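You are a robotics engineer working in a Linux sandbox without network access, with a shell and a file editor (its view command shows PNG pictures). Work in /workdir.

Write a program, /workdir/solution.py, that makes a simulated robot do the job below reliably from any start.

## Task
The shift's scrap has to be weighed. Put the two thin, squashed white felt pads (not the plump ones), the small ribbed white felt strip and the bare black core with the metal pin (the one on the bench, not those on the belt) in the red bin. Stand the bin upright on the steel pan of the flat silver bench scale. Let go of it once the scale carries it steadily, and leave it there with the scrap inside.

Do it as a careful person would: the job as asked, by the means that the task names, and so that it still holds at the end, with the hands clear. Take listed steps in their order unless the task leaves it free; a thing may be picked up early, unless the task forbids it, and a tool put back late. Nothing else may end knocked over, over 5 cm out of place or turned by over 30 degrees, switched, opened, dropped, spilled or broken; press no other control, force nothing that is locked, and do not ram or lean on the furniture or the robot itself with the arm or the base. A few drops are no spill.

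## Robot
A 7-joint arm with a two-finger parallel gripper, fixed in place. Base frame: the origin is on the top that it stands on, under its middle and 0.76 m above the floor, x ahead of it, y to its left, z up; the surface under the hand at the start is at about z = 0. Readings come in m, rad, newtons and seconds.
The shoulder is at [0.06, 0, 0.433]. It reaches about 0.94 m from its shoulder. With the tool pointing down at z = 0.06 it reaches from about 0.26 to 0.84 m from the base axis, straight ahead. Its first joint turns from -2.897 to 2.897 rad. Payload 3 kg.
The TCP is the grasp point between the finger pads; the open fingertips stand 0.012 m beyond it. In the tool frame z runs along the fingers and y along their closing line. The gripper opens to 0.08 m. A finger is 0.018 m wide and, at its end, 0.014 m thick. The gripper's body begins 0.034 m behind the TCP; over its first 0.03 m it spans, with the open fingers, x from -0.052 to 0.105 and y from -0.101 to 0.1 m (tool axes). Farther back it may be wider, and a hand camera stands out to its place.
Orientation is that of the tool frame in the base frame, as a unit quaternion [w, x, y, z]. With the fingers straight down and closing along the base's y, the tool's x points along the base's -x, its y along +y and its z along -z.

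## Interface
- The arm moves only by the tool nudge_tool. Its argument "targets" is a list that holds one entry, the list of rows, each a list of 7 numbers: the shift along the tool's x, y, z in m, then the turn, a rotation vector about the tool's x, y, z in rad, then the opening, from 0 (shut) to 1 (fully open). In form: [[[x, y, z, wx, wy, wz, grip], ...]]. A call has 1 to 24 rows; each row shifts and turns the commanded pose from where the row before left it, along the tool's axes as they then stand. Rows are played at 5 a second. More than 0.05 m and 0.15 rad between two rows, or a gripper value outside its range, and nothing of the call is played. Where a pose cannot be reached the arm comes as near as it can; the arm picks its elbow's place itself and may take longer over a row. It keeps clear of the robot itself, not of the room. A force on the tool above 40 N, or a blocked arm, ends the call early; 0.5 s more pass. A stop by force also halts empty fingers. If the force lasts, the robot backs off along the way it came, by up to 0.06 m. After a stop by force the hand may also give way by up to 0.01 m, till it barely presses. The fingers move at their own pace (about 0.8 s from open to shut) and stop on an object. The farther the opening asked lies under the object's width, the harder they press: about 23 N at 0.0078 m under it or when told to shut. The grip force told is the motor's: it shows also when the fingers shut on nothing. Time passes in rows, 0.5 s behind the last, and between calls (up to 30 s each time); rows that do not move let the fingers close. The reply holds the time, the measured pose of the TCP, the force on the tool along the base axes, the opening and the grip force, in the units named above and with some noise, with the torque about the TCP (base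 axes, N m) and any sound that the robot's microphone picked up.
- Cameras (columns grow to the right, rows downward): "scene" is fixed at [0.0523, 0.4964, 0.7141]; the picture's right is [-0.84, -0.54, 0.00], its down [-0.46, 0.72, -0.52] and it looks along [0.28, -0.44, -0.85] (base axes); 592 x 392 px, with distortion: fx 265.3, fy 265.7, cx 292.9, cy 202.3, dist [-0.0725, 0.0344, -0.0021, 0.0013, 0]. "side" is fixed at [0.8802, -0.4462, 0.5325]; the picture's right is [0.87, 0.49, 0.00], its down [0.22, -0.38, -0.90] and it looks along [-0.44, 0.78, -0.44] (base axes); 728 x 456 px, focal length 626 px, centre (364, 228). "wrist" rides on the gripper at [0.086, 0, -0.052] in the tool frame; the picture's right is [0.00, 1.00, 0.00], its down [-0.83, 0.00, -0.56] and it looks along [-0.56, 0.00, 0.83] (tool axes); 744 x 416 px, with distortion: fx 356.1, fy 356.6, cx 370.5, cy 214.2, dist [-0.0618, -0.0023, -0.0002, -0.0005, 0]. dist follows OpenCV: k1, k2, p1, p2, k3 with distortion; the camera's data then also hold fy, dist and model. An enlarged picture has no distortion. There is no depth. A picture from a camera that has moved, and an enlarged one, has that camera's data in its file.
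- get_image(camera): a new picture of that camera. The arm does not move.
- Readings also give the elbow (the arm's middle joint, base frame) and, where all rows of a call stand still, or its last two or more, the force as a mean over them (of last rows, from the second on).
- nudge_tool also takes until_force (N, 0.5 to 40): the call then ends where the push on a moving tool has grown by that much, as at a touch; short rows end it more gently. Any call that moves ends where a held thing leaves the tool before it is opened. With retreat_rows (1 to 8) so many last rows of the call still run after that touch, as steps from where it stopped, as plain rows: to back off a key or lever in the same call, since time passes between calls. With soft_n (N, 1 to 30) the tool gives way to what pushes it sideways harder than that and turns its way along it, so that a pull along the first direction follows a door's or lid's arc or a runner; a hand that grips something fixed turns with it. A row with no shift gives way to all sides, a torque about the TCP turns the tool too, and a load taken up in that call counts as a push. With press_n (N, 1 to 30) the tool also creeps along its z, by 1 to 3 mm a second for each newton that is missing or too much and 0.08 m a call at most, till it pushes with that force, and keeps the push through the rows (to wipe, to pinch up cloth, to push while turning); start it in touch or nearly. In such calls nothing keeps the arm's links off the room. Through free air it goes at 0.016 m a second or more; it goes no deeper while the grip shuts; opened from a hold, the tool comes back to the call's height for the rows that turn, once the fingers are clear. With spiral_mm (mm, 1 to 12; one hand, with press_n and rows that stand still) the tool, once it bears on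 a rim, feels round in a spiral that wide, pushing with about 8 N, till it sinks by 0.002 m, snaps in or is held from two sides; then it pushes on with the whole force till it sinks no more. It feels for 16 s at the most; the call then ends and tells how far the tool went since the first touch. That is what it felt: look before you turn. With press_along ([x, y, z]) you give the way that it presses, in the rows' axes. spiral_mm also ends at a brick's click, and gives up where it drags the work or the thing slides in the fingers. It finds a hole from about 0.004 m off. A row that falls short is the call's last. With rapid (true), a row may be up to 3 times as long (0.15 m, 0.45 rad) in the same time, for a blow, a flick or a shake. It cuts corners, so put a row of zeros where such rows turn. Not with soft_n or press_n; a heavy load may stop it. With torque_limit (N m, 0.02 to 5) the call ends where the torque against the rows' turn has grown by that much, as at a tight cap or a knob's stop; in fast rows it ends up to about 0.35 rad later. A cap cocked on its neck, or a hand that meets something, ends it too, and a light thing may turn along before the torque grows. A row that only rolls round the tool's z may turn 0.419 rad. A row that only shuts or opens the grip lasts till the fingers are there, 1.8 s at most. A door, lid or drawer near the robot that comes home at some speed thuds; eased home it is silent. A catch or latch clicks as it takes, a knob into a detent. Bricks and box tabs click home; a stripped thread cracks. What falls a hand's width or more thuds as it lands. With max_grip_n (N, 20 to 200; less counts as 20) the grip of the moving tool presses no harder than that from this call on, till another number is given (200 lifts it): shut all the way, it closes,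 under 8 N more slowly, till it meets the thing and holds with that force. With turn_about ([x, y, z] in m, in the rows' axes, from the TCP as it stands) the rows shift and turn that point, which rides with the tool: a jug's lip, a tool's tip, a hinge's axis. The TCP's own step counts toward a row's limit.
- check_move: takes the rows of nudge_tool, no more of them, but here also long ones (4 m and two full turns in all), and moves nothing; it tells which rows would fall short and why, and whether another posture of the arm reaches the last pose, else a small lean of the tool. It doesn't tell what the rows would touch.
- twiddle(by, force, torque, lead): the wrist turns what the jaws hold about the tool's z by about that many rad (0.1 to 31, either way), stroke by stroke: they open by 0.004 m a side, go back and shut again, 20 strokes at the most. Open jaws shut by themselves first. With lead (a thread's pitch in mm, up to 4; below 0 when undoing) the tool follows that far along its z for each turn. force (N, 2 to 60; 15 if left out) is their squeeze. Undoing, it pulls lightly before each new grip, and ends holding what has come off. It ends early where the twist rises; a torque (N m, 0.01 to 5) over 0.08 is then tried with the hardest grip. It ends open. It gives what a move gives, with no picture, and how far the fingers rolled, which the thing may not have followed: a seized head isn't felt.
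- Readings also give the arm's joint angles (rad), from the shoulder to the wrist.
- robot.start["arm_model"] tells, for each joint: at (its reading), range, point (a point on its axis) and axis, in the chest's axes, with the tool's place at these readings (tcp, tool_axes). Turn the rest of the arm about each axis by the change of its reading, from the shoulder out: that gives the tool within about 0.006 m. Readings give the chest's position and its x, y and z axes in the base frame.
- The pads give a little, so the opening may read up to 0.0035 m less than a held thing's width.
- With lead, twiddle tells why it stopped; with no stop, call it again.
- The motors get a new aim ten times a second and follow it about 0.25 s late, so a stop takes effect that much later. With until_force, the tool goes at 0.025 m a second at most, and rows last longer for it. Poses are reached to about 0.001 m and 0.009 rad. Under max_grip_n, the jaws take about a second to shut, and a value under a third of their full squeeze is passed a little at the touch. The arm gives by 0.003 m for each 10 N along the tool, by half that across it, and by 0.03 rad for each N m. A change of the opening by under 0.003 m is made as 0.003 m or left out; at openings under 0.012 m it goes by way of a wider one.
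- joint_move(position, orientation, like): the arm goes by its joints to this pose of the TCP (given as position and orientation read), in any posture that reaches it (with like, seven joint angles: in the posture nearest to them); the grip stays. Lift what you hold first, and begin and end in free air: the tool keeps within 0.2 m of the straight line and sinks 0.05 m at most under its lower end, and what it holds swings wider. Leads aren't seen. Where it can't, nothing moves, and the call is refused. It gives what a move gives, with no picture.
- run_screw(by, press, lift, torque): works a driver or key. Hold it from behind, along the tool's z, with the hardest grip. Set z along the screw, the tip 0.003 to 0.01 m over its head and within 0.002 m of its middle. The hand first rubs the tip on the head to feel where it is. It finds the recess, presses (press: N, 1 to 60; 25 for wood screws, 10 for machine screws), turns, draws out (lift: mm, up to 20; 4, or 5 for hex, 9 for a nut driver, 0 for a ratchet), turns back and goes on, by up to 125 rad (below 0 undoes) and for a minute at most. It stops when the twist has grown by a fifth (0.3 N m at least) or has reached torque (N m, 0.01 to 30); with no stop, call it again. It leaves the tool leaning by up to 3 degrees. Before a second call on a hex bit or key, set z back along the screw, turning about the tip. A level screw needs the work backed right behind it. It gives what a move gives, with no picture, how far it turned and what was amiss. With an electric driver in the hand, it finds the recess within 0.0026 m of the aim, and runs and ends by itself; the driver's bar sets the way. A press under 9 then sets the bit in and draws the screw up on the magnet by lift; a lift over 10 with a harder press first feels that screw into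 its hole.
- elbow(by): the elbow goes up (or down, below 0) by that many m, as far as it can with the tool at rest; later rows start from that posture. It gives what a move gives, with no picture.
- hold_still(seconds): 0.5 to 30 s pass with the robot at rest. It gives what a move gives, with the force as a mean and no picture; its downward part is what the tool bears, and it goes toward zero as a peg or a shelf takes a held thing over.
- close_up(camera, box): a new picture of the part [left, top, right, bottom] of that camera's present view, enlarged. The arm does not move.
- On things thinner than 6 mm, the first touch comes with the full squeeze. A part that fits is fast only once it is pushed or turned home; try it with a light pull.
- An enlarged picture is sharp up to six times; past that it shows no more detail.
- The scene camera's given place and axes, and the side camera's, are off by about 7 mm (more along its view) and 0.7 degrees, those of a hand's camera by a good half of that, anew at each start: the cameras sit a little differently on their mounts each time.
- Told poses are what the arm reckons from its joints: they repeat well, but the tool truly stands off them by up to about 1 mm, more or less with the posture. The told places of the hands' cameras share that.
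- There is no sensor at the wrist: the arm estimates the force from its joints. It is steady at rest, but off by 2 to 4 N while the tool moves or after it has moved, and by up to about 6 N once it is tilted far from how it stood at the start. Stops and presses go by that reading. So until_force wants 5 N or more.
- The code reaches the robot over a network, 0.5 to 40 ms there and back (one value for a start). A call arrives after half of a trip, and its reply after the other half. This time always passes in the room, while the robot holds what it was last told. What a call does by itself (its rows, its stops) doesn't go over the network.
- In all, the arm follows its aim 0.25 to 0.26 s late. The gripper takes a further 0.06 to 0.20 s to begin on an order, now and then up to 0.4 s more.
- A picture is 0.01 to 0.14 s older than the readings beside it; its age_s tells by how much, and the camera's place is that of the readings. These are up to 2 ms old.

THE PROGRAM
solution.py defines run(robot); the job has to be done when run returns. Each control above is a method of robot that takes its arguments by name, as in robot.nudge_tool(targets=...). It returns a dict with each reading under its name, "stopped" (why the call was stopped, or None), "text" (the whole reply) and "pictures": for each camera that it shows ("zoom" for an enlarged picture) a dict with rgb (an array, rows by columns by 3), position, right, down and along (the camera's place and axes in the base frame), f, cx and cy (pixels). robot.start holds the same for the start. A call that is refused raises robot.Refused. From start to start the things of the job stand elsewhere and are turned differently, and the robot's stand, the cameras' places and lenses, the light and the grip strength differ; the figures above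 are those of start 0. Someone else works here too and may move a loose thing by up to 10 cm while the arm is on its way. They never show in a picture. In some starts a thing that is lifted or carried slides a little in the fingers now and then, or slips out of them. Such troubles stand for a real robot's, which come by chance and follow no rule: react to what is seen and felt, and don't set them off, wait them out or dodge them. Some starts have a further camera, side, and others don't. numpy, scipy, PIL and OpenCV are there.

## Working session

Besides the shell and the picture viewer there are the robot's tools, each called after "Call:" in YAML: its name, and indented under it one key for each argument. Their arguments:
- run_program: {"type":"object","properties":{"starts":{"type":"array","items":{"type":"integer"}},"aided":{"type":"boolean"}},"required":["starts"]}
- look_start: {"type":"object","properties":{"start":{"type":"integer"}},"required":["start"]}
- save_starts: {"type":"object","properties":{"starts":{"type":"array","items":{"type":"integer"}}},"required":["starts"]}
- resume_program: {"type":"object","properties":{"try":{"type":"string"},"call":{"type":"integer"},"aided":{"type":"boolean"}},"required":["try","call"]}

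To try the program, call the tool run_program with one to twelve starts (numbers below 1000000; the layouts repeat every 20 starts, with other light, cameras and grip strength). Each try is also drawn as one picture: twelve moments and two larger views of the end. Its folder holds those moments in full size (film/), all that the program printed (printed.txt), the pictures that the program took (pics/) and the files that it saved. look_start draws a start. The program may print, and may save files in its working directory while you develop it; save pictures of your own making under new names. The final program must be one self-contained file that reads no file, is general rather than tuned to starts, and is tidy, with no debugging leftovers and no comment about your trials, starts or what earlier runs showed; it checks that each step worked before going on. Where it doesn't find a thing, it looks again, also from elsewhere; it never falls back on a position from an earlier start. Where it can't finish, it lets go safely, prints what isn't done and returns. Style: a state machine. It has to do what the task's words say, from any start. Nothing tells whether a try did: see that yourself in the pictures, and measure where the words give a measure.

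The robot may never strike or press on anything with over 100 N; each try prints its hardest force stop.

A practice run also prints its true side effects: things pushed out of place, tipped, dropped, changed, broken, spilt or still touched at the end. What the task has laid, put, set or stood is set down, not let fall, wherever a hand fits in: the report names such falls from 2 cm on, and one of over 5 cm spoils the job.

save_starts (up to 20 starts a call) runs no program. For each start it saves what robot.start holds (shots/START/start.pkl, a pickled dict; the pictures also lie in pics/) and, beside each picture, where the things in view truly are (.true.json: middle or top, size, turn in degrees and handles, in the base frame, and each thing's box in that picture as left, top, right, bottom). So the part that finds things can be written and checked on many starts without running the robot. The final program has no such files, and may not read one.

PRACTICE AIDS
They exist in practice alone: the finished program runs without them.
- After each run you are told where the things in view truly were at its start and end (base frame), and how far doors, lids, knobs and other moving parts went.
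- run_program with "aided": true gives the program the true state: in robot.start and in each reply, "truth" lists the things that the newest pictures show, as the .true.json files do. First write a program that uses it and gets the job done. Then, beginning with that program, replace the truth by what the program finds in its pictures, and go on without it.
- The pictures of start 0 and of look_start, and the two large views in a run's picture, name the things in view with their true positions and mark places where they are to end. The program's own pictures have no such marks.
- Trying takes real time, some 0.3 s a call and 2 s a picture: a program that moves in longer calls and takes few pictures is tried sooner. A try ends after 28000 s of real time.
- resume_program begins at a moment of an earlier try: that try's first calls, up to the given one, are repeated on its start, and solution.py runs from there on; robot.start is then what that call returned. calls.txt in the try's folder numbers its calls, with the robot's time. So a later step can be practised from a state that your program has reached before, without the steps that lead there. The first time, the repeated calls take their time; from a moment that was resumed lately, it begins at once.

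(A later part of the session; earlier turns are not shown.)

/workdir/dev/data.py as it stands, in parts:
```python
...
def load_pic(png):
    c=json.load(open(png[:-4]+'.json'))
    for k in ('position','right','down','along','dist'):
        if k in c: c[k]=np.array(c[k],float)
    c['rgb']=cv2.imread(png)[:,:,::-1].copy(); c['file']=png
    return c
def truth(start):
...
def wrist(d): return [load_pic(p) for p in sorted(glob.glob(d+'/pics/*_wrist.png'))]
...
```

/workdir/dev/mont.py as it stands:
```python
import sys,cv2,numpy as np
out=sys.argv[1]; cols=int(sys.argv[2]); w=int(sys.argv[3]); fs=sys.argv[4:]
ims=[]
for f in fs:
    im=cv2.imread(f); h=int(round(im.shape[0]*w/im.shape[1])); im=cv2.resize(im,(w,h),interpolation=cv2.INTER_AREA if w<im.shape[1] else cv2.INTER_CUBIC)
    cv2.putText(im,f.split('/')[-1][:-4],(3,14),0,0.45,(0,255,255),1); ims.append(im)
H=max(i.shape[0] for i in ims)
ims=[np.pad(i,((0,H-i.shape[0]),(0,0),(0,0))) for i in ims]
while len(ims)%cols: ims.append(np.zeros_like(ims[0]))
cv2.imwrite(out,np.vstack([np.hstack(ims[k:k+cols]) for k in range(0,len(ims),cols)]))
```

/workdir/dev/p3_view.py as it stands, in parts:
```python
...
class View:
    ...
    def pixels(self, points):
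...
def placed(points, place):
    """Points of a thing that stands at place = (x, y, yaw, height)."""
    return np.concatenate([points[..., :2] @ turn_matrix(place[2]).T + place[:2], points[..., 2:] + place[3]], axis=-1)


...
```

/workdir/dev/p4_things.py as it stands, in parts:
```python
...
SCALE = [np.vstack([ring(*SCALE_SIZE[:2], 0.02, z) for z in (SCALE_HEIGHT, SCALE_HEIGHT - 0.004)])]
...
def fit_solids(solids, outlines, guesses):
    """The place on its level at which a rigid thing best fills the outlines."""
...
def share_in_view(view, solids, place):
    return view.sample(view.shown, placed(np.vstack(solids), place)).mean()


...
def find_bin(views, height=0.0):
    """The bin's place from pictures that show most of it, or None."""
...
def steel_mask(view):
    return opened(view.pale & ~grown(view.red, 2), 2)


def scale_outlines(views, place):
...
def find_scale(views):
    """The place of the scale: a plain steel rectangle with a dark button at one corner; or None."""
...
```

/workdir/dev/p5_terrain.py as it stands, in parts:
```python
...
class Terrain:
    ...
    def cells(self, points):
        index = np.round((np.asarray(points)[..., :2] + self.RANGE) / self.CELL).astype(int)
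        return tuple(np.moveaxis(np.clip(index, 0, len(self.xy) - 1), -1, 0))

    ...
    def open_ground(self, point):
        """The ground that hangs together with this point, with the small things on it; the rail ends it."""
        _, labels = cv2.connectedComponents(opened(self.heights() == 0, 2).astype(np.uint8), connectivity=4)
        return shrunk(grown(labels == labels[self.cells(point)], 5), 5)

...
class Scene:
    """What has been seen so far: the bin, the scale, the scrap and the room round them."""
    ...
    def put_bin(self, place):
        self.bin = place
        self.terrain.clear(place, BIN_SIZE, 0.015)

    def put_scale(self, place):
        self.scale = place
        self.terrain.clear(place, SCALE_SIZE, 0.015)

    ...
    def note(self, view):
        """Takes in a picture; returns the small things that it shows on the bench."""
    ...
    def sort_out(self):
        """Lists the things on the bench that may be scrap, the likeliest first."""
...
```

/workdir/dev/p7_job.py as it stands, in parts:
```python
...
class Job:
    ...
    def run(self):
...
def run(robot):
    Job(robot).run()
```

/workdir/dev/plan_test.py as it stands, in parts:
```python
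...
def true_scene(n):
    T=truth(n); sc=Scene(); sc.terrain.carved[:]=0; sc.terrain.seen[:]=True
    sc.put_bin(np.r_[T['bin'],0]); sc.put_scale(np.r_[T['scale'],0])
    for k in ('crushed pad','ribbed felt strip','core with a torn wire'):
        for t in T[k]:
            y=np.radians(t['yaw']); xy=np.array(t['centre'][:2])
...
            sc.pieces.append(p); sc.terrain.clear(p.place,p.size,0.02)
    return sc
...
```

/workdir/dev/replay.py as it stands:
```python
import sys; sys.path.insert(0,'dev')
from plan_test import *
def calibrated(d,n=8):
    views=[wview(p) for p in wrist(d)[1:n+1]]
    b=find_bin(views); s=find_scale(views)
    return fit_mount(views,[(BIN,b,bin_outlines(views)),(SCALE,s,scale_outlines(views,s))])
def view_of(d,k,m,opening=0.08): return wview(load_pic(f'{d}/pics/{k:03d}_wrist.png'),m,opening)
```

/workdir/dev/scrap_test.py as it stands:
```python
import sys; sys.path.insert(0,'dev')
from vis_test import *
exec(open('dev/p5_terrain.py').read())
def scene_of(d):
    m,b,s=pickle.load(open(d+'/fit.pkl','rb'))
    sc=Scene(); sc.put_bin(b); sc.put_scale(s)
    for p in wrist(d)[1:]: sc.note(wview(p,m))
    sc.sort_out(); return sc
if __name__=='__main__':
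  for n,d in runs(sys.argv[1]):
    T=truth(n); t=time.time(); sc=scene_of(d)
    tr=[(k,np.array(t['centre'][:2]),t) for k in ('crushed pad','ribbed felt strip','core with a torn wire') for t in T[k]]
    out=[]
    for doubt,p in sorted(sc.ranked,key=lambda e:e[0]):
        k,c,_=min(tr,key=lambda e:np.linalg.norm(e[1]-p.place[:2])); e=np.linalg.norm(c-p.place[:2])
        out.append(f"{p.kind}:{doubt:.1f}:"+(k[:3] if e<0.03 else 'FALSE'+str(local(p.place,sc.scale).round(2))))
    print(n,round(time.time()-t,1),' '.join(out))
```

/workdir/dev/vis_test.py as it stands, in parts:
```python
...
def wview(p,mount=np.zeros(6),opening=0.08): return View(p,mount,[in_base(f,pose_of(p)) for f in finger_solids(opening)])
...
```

```bash
cd /workdir && grep -n "get_image" runs/009_start58/calls.txt | tail -18 | cut -c1-80; tail -12 runs/009_start58/calls.txt | cut -c1-200; ls runs/009_start58/pics | grep wrist.png | tail -18 | tr '\n' ' '; python dev/mont.py /tmp/m.png 4 440 $(ls runs/009_start58/pics/*wrist.png | tail -16)
```

```text
377:377 233.8 s get_image
381:381 240.1 s get_image
387:387 246.5 s get_image
390:390 249.4 s get_image
394:394 255.2 s get_image
402:402 265.9 s get_image
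413:413 281.6 s get_image
417:417 283.6 s get_image
420:420 286.6 s get_image
423:423 290.1 s get_image
431:431 300.9 s get_image
443:443 315.8 s get_image
447:447 318.0 s get_image
451:451 321.8 s get_image
454:454 324.0 s get_image
457:457 328.8 s get_image
462:462 338.5 s get_image
466:466 342.3 s get_image
462 338.5 s get_image
463 339.9 s elbow
464 340.0 s check_move
465 342.3 s nudge_tool
466 342.3 s get_image
467 343.5 s nudge_tool
468 343.6 s check_move
469 344.3 s nudge_tool
470 348.1 s nudge_tool
471 349.2 s nudge_tool
472 349.2 s check_move
473 353.4 s nudge_tool
407_wrist.png 411_wrist.png 418_wrist.png 421_wrist.png 425_wrist.png 434_wrist.png 446_wrist.png 450_wrist.png 454_wrist.png 457_wrist.png 465_wrist.png 478_wrist.png 482_wrist.png 487_wrist.png 490_wrist.png 493_wrist.png 498_wrist.png 503_wrist.png 
```

View /tmp/m.png

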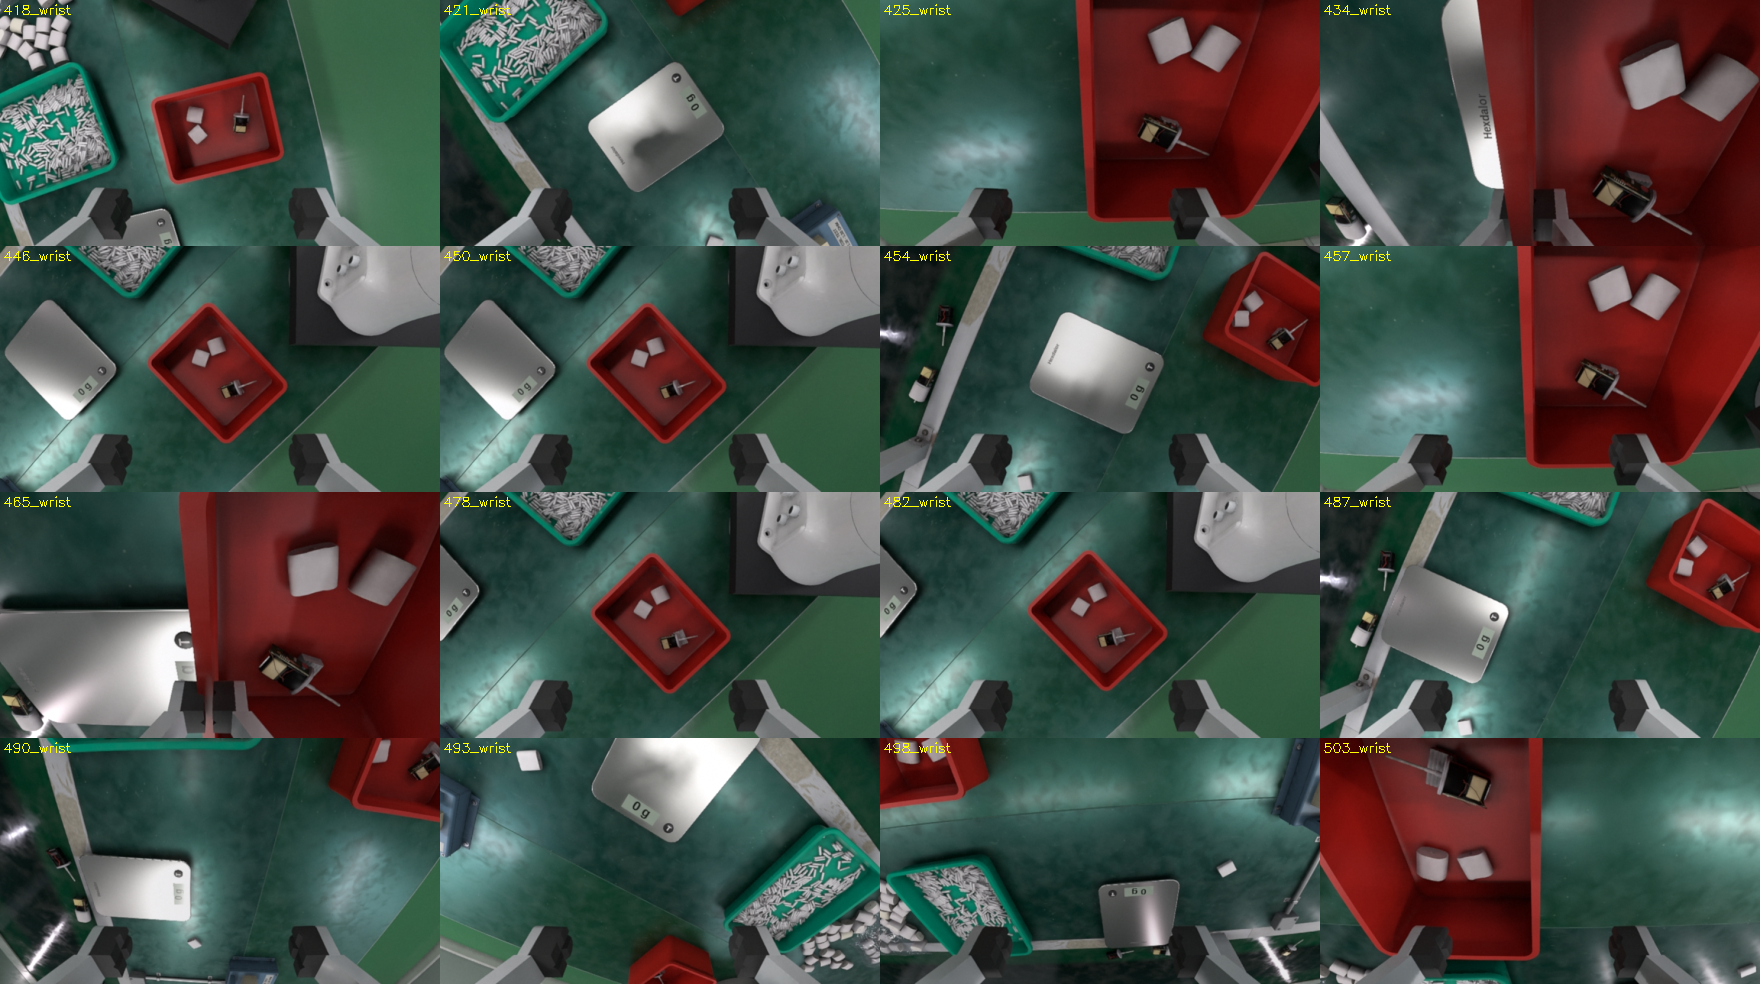

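```bash
cd /workdir && cat > lg.sh <<'EOF'
# usage: lg.sh rundir from to width
sed -E 's/ q \[[^]]*\]//; s/ +/ /g; s/([^0-9])0\.([0-9])/\1.\2/g; s/ open [0-9.]*//' /workdir/runs/$1/log.txt | uniq | sed -n "${2:-1},${3:-999}p" | cut -c1-${4:-150}
EOF
sh lg.sh 009_start46 1 90 130
```

```text
 .0 SURVEY at [ .003 -.447 .366 -0. 0. 0. ] 
 15.5 CHOOSE at [-.112 -.294 .44 -2.1 .384 0. ] 
 15.5 GRIP_BIN at [-.112 -.294 .44 -2.1 .384 0. ] 
 15.5 bin moves ((1.2371 [[-.056 -.786 .143 1.026 .349 0. ] [-.071 -.81 .068 1.026 .349 0. ] [-.046 -.601 .068 1.026 .349 0. ]]))
 29.5 bin [-.008 -.843 2.581 0. ]
 36.9 closed .0037
 36.9 CARRY_BIN at [-.07 -.805 .068 1.01 .175 0. ] 
 39.1 SET_BIN_DOWN at [-.046 -.601 .088 1.026 .175 0. ] 
 42.9 down [-0. -.001 -.001 -.004 0. .001] (2.2000 -1.1000 -.9000)
 44.5 down [-0. -.001 -.001 -.002 0. .001] (2.5000 -.2000 -.7000)
 48.4 FIND_BIN at [-.039 -.59 .146 1.023 .175 .001] 
 51.1 CHOOSE at [ .019 -.62 .361 1.396 .524 0. ] 
 51.1 INSPECT at [ .019 -.62 .361 1.396 .524 0. ] 
 56.2 inspected felt [ .02 -.331 1.585] size [20.624 28.235 12.047] misfit .39 n3
 56.2 PICK at [ .008 -.399 .122 1.396 -.262 0. ] 
 56.2 grasps ((.3494 [[ .02 -.331 .095 6.298 0. 0. ] [ .02 -.331 .015 6.298 0. 0. ]]))
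 61.4 piece felt [ .019 -.33 1.578] size [20.995 28.336 11.395] misfit .31 n3
 69.0 closed .0119 .0100 15.6000 (.6000 1.2000 3.7000) None
 69.0 STOW at [ .019 -.33 .015 .008 0. 0. ] 
 72.7 bin [ .015 -.642 2.595 0. ]
 79.3 release ((.4871 [[ .04 -.605 .155 5.388 .175 -.349] [ .04 -.605 .035 5.388 .175 -.349]])) [ .041 -.604 .035 -.894 .174 -.351
 83.3 CHOOSE at [ .04 -.605 .155 -.896 .175 -.349] 
 83.3 INSPECT at [ .04 -.605 .155 -.896 .175 -.349] 
 88.2 inspected felt [ .283 -.408 .746] size [30.564 25.916 14.098] misfit .66 n3
 88.2 PICK at [ .218 -.386 .122 -.349 -.262 0. ] 
 88.2 grasps ((.3084 [[ .283 -.408 .095 .746 0. 0. ] [ .283 -.408 .015 .746 0. 0. ]]))
 93.0 piece felt [ .284 -.409 .744] size [30.995 27.999 12.57 ] misfit .33 n3
 100.2 closed .0187 .0170 11.8000 (.4000 .0000 1.0000) None
 100.2 STOW at [ .284 -.409 .015 .744 0. 0. ] 
 104.0 bin [ .016 -.642 2.595 0. ]
 110.6 release ((.6497 [[-.001 -.681 .155 6.173 .175 .314] [-.001 -.681 .035 6.173 .175 .314]])) [-0. -.68 .035 -.106 .174 .31 ] 1
 114.7 CHOOSE at [-.001 -.681 .155 -.11 .175 .314] 
 114.7 INSPECT at [-.001 -.681 .155 -.11 .175 .314] 
 121.8 inspected felt [ .39 -.334 .612] size [28.738 29.379 13.191] misfit .26 n3
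 121.8 PICK at [ .423 -.395 .122 2.094 -.262 0. ] 
 121.8 grasps ((.2900 [[ .39 -.334 .095 2.183 0. 0. ] [ .39 -.334 .015 2.183 0. 0. ]]))
 125.4 piece felt [ .389 -.334 .611] size [28.509 29.707 12.324] misfit .22 n3
 133.9 closed .0194 .0175 8.1000 (.0000 -.1000 1.5000) stopped in row 1: the held thing left the tool; the commanded pose is now t
 133.9 STOW at [ .388 -.332 .016 2.186 -.001 .002] stopped in row 1: the held thing left the tool; the commanded pose is now the m
 139.2 bin [ .015 -.643 2.591 0. ]
 145.8 release ((.7810 [[ .001 -.6 .155 6.257 .175 -.349] [ .001 -.6 .035 6.257 .175 -.349]])) [ .001 -.6 .035 -.022 .173 -.349] 8
 149.8 CHOOSE at [ .001 -.6 .155 -.027 .175 -.349] 
 149.8 INSPECT at [ .001 -.6 .155 -.027 .175 -.349] 
 156.0 inspected core [ .12 -.413 1.714] size [28. 42. 19.] misfit .80 n3
 156.0 PICK at [ .104 -.488 .122 1.396 -.262 0. ] 
 156.0 grasps ((.3454 [[ .12 -.413 .095 6.427 0. 0. ] [ .12 -.413 .015 6.427 0. 0. ]]))
 159.7 piece core [ .11 -.491 1.991] size [28. 42. 19.] misfit .53 n1
 159.7 PICK at [ .12 -.413 .095 .143 0. 0. ] 
 159.7 grasps ((.6742 [[ .11 -.491 .095 3.736 0. 0. ] [ .11 -.491 .015 3.736 0. 0. ]]))
 166.9 piece None
 166.9 SEARCH at [ .11 -.491 .095 -2.547 0. 0. ] 
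 171.3 CHOOSE at [ .093 -.505 .277 -2.443 .524 0. ] 
 171.3 INSPECT at [ .093 -.505 .277 -2.443 .524 0. ] 
 181.4 inspected felt [ .373 -.214 1.642] size [51.79 9.933 49.019] misfit 4.14 n1
 181.4 PICK at [ .343 -.196 .122 1.745 -.262 0. ] 
 181.4 grasps ((.1123 [[ .373 -.214 .095 1.642 0. 0. ] [ .373 -.214 .015 1.642 0. 0. ]]))
 184.7 piece None
 184.7 SEARCH at [ .373 -.214 .095 1.642 0. 0. ] 
 188.7 CHOOSE at [ .39 -.2 .277 .698 .524 0. ] 
 188.7 INSPECT at [ .39 -.2 .277 .698 .524 0. ] 
 206.4 CHOOSE at [ .266 -.151 .122 .349 -.262 0. ] 
 206.4 INSPECT at [ .266 -.151 .122 .349 -.262 0. ] 
 223.8 CHOOSE at [ .443 -.092 .122 -1.047 -.262 0. ] 
 223.8 INSPECT at [ .443 -.092 .122 -1.047 -.262 0. ] 
 232.6 cannot follow
 232.6 CHOOSE at [ .059 -.458 .122 -1.047 -.262 0. ] 
 232.6 SURVEY at [ .059 -.458 .122 -1.047 -.262 0. ] 
 234.5 cannot follow
 239.2 CHOOSE at [ .001 -.41 .244 -1.396 -.114 .011] 
 239.2 INSPECT at [ .001 -.41 .244 -1.396 -.114 .011] 
 247.8 cannot follow
 247.8 CHOOSE at [ .139 -.455 .122 -2.094 -.262 0. ] 
 247.8 INSPECT at [ .139 -.455 .122 -2.094 -.262 0. ] 
 255.6 cannot follow
 259.6 CHOOSE at [ .159 -.47 .122 -2.443 -.262 0. ] 
 259.6 INSPECT at [ .159 -.47 .122 -2.443 -.262 0. ] 
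 267.6 cannot follow
 267.6 CHOOSE at [ .224 -.481 .122 -1.047 -.262 0. ] 
 267.6 INSPECT at [ .224 -.481 .122 -1.047 -.262 0. ] 
 272.5 cannot follow
 275.6 cannot follow
 275.6 CHOOSE at [ .294 -.481 .122 -2.094 -.262 0. ] 
 275.6 INSPECT at [ .294 -.481 .122 -2.094 -.262 0. ] 
 275.6 cannot follow
 285.8 cannot follow
 287.4 cannot follow
 287.4 CHOOSE at [ .651 -.06 .122 .349 -.262 0. ] 
 287.4 INSPECT at [ .651 -.06 .122 .349 -.262 0. ] 
 290.2 cannot follow
 292.1 cannot follow
```

```bash
cd /workdir && cat > dev/pics_at.py <<'EOF'
# usage: pics_at.py rundir t0 t1 [cols width] -> /tmp/m.png
import sys,glob,subprocess
d='/workdir/runs/'+sys.argv[1]; t0,t1=map(float,sys.argv[2:4])
calls=[l.split() for l in open(d+'/calls.txt')]
times=[float(c[1]) for c in calls if len(c)>3 and c[3]=='get_image']
files=sorted(glob.glob(d+'/pics/*_wrist.png'))[1:]
if len(files)!=len(times): print('mismatch',len(files),len(times))
sel=[(t,f) for t,f in zip(times,files) if t0<=t<=t1]
print([(t,f[-13:-10]) for t,f in sel])
subprocess.run(['python','/workdir/dev/mont.py','/tmp/m.png',*(sys.argv[4:6] or ['3','500']),*[f for _,f in sel]])
EOF
python dev/pics_at.py 009_start46 155 182; sed -n 1,5p runs/009_start46/calls.txt
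```

```text
[(156.0, '132'), (159.7, '135'), (166.9, '140'), (171.3, '144'), (181.4, '149')]
1 3.1 s joint_move
2 3.1 s get_image
3 4.1 s nudge_tool
4 4.1 s get_image
5 6.3 s nudge_tool
```

View /tmp/m.png

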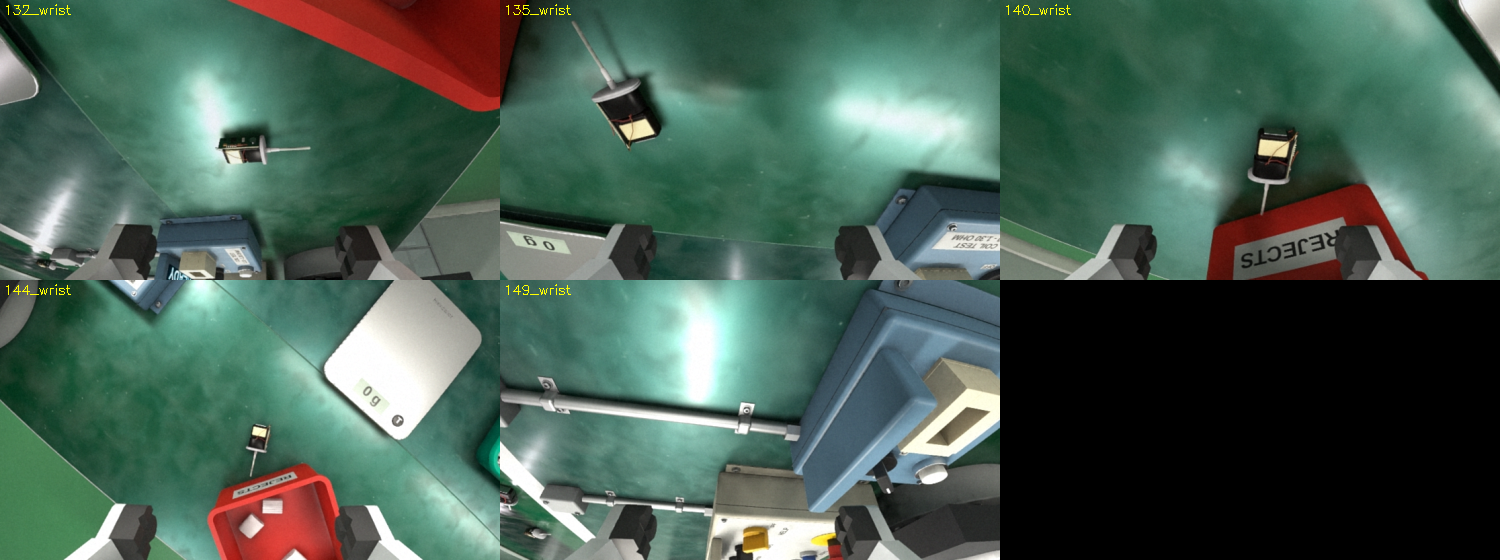

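```bash
cd /workdir && cat dev/plan_test.py | head -12; cat > /tmp/t1.py <<'EOF'
import sys; sys.path.insert(0,'dev')
from replay import *
d='runs/009_start58'; T=truth(58)
print({k:[np.round(t['centre'],3) for t in T[k]] for k in ('crushed pad','ribbed felt strip','core with a torn wire')})
m=calibrated(d); P=wrist(d)[1:]
views=[wview(p,m) for p in P[:8]]
sc=Scene(); sc.put_bin(find_bin(views)); sc.put_scale(find_scale(views))
for p,v in zip(P,views):
    new=sc.note(v)
    print(p['file'][-13:-10],[(s.xy.round(3).tolist(),s.is_core,s.whole) for s in new if np.linalg.norm(s.xy-[0.5,-0.7])<0.3])
sc.sort_out()
for dd,p in sorted(sc.ranked,key=lambda e:e[0]): print(round(dd,1),p.kind,p.place.round(3),(p.size*1000).round(),len(p.seen))
EOF
python /tmp/t1.py; python dev/pics_at.py 009_start58 0 18 4 440
```

```text
import sys; sys.path.insert(0,'dev')
from scrap_test import *
exec(open('dev/p6_plan.py').read())
np.set_printoptions(suppress=True,linewidth=200)
def true_scene(n):
    T=truth(n); sc=Scene(); sc.terrain.carved[:]=0; sc.terrain.seen[:]=True
    sc.put_bin(np.r_[T['bin'],0]); sc.put_scale(np.r_[T['scale'],0])
    for k in ('crushed pad','ribbed felt strip','core with a torn wire'):
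        for t in T[k]:
            y=np.radians(t['yaw']); xy=np.array(t['centre'][:2])
            if k[:3]=='cor': p=Scrap('core',np.r_[xy+0.0185*heading(y+np.pi/2),y+np.pi,0],CORE_SIZE,0)
            else: p=Scrap('felt',np.r_[xy,y,0],PAD_SIZE if k[:3]=='cru' else STRIP_SIZE,0)
{'crushed pad': [array([ 0.337, -0.816,  0.006]), array([ 0.359, -0.689,  0.006])], 'ribbed felt strip': [array([ 0.601, -0.559,  0.005])], 'core with a torn wire': [array([ 0.481, -0.552,  0.009])]}
002 [([0.358, -0.691], np.False_, np.True_), ([0.337, -0.82], np.False_, np.True_)]
005 [([0.476, -0.56], np.True_, np.True_), ([0.359, -0.692], np.False_, np.True_), ([0.596, -0.559], np.False_, np.True_), ([0.336, -0.82], np.False_, np.True_)]
007 [([0.467, -0.565], np.True_, np.True_), ([0.357, -0.69], np.False_, np.True_), ([0.335, -0.818], np.False_, np.True_), ([0.6, -0.559], np.False_, np.True_)]
009 [([0.469, -0.567], np.True_, np.True_), ([0.6, -0.562], np.False_, np.True_)]
012 [([0.469, -0.563], np.True_, np.True_), ([0.593, -0.564], np.False_, np.False_)]
014 [([0.471, -0.564], np.True_, np.True_)]
016 [([0.36, -0.688], np.False_, np.False_), ([0.603, -0.555], np.False_, np.False_)]
019 [([0.47, -0.566], np.True_, np.False_), ([0.36, -0.691], np.False_, np.True_), ([0.339, -0.821], np.False_, np.True_)]
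1.1 core [ 0.466 -0.565  5.353  0.   ] [28. 42. 19.] 3
1.2 felt [ 0.601 -0.561 -0.773  0.   ] [19. 28. 13.] 3
1.3 felt [ 0.36  -0.692 -0.005  0.   ] [31. 23. 15.] 3
1.3 felt [ 0.337 -0.821  3.01   0.   ] [32. 18. 14.] 3
[(3.4, '002'), (5.6, '005'), (7.8, '007'), (10.0, '009'), (12.0, '012'), (13.9, '014'), (15.9, '016'), (17.9, '019')]
```

View /tmp/m.png

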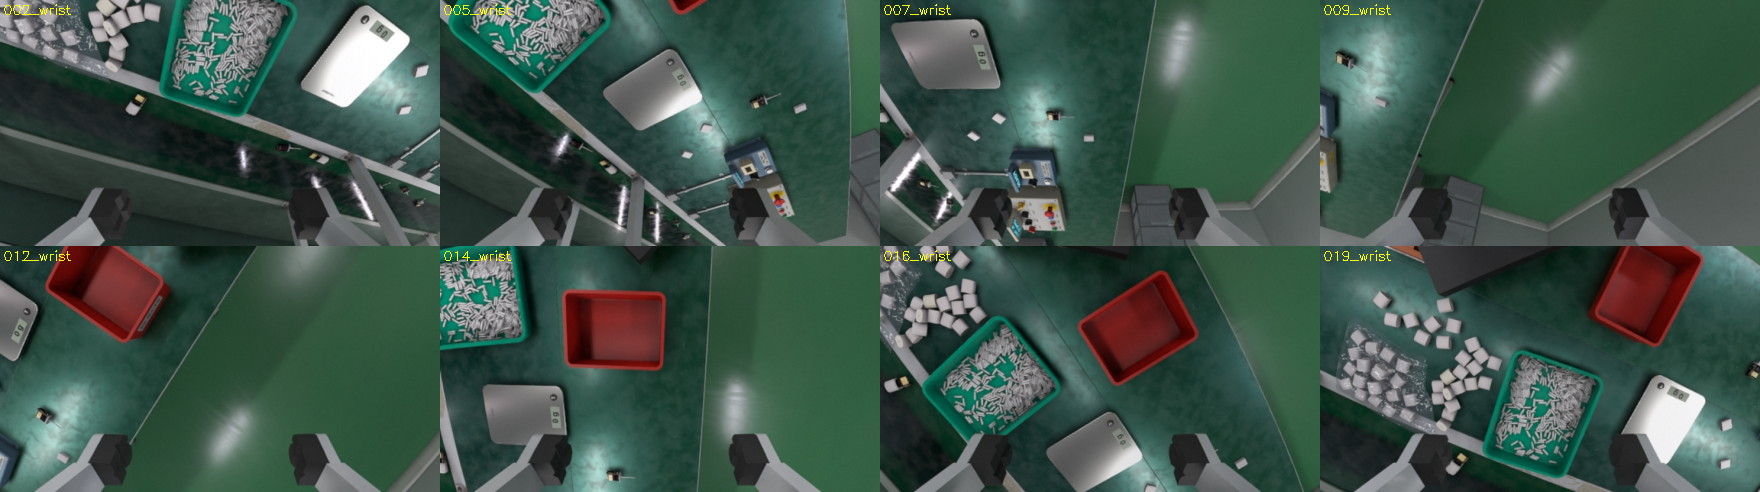

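```bash
cd /workdir && cat >> /tmp/t1.py <<'EOF'
print('later')
far=np.array([0.337,-0.816])
for p in P[8:26]:
    v=wview(p,m); new=sc.note(v); sc.sort_out()
    print(p['file'][-13:-10],'new',[(s.xy.round(3).tolist(),bool(s.is_core),bool(s.whole)) for s in new if np.linalg.norm(s.xy-far)<0.05],
      'n',sum(np.linalg.norm(s.xy-far)<0.04 for s in sc.sighted),'ground',sc.terrain.open_ground(sc.scale)[sc.terrain.cells(far)],
      [(round(dd,1),(q.size*1000).round().tolist()) for dd,q in sc.ranked if np.linalg.norm(q.place[:2]-far)<0.04])
EOF
python /tmp/t1.py | sed -n '/later/,$p'
```

```text
later
023 new [] n 4 ground True [(np.float64(1.1), [32.0, 18.0, 14.0])]
026 new [] n 4 ground True [(np.float64(1.1), [32.0, 18.0, 14.0])]
037 new [] n 4 ground True [(np.float64(1.1), [32.0, 18.0, 14.0])]
042 new [] n 4 ground True [(np.float64(1.1), [32.0, 18.0, 14.0])]
050 new [([0.334, -0.804], True, True)] n 5 ground True [(np.float64(2.0), [28.0, 42.0, 19.0])]
054 new [([0.342, -0.846], True, False)] n 6 ground True [(np.float64(2.7), [28.0, 42.0, 19.0]), (np.float64(4.1), [28.0, 42.0, 19.0])]
064 new [([0.324, -0.814], True, False)] n 7 ground True [(np.float64(2.7), [28.0, 42.0, 19.0]), (np.float64(4.1), [28.0, 42.0, 19.0])]
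069 new [] n 7 ground True [(np.float64(2.7), [28.0, 42.0, 19.0]), (np.float64(4.1), [28.0, 42.0, 19.0])]
077 new [([0.325, -0.793], True, False), ([0.334, -0.818], True, False)] n 9 ground True [(np.float64(2.7), [28.0, 42.0, 19.0]), (np.float64(4.1), [28.0, 42.0, 19.0])]
081 new [] n 9 ground True [(np.float64(2.7), [28.0, 42.0, 19.0]), (np.float64(4.1), [28.0, 42.0, 19.0])]
090 new [] n 9 ground True [(np.float64(2.7), [28.0, 42.0, 19.0]), (np.float64(4.1), [28.0, 42.0, 19.0])]
095 new [] n 9 ground True [(np.float64(2.7), [28.0, 42.0, 19.0]), (np.float64(4.1), [28.0, 42.0, 19.0])]
103 new [([0.332, -0.817], False, False)] n 9 ground True [(np.float64(2.7), [28.0, 42.0, 19.0]), (np.float64(4.1), [28.0, 42.0, 19.0])]
105 new [] n 9 ground True [(np.float64(2.7), [28.0, 42.0, 19.0]), (np.float64(4.1), [28.0, 42.0, 19.0])]
107 new [([0.335, -0.82], False, True)] n 10 ground True [(np.float64(2.7), [28.0, 42.0, 19.0]), (np.float64(4.1), [28.0, 42.0, 19.0])]
109 new [([0.336, -0.819], False, True)] n 11 ground True [(np.float64(2.7), [28.0, 42.0, 19.0]), (np.float64(4.1), [28.0, 42.0, 19.0])]
112 new [] n 11 ground True [(np.float64(2.7), [28.0, 42.0, 19.0]), (np.float64(4.1), [28.0, 42.0, 19.0])]
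118 new [] n 11 ground True [(np.float64(2.7), [28.0, 42.0, 19.0]), (np.float64(4.1), [28.0, 42.0, 19.0])]
```

```bash
cd /workdir && python dev/mont.py /tmp/m.png 2 744 runs/009_start58/pics/{050,054}_wrist.png
```

```text
(no output)
```

View /tmp/m.png

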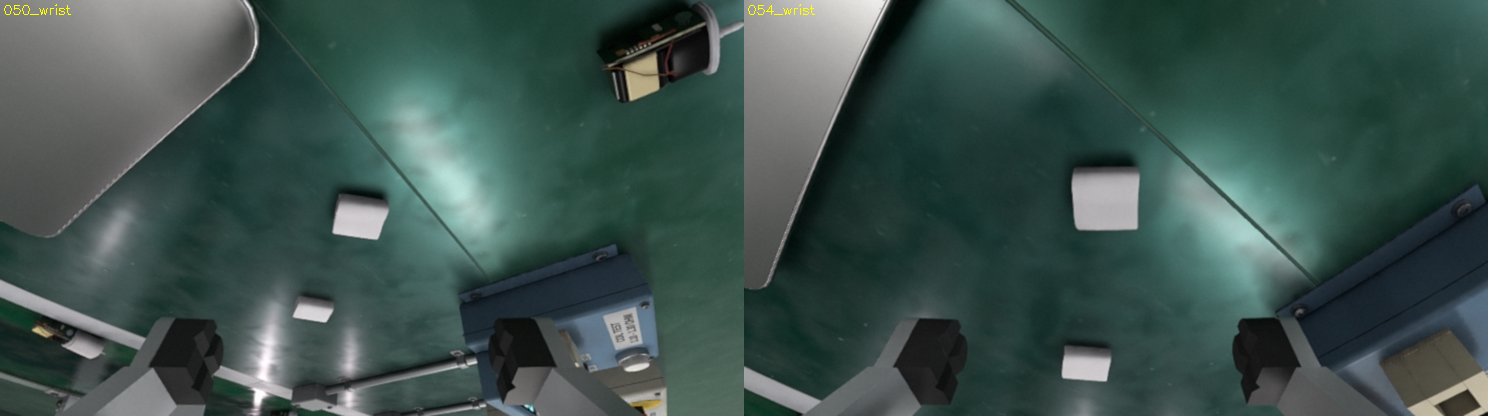

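```bash
cd /workdir && cat > /tmp/t2.py <<'EOF'
import sys; sys.path.insert(0,'dev')
from replay import *
d='runs/009_start58'; m=calibrated(d); T=truth(58); s=np.r_[T['scale'],0]
v=view_of(d,434,m,0.004)
ol=scale_outlines([v],s); print(len(ol),[len(o.rays) for o in ol], share_in_view(v,SCALE,s))
if ol:
    f=fit_solids(SCALE,ol,[s]); print(f, s)
img=load_pic(f'{d}/pics/434_wrist.png')['rgb'].copy()
img2=img.copy(); img2[steel_mask(v)]=(0,0,255); img2[~v.shown]//=3
for p in v.pixels(placed(SCALE[0],s)).astype(int): cv2.circle(img,tuple(p),2,(255,255,0),-1)
for o in ol:
    for p in v.pixels(v.position+np.column_stack([o.rays,np.ones(len(o.rays))])@v.axes).astype(int): cv2.circle(img,tuple(p),1,(0,255,0),-1)
cv2.imwrite('/tmp/m.png',np.hstack([img,img2])[:,:,::-1])
EOF
python /tmp/t2.py
```

```text
2 [159, 77] 0.59375
Fit(place=array([ 0.17499371, -0.60234074,  2.34877239,  0.        ]), support=np.float64(0.673728813559322), cost=np.float64(0.0008920982810128243)) [ 0.17672792 -0.60127208  2.35619449  0.        ]
```

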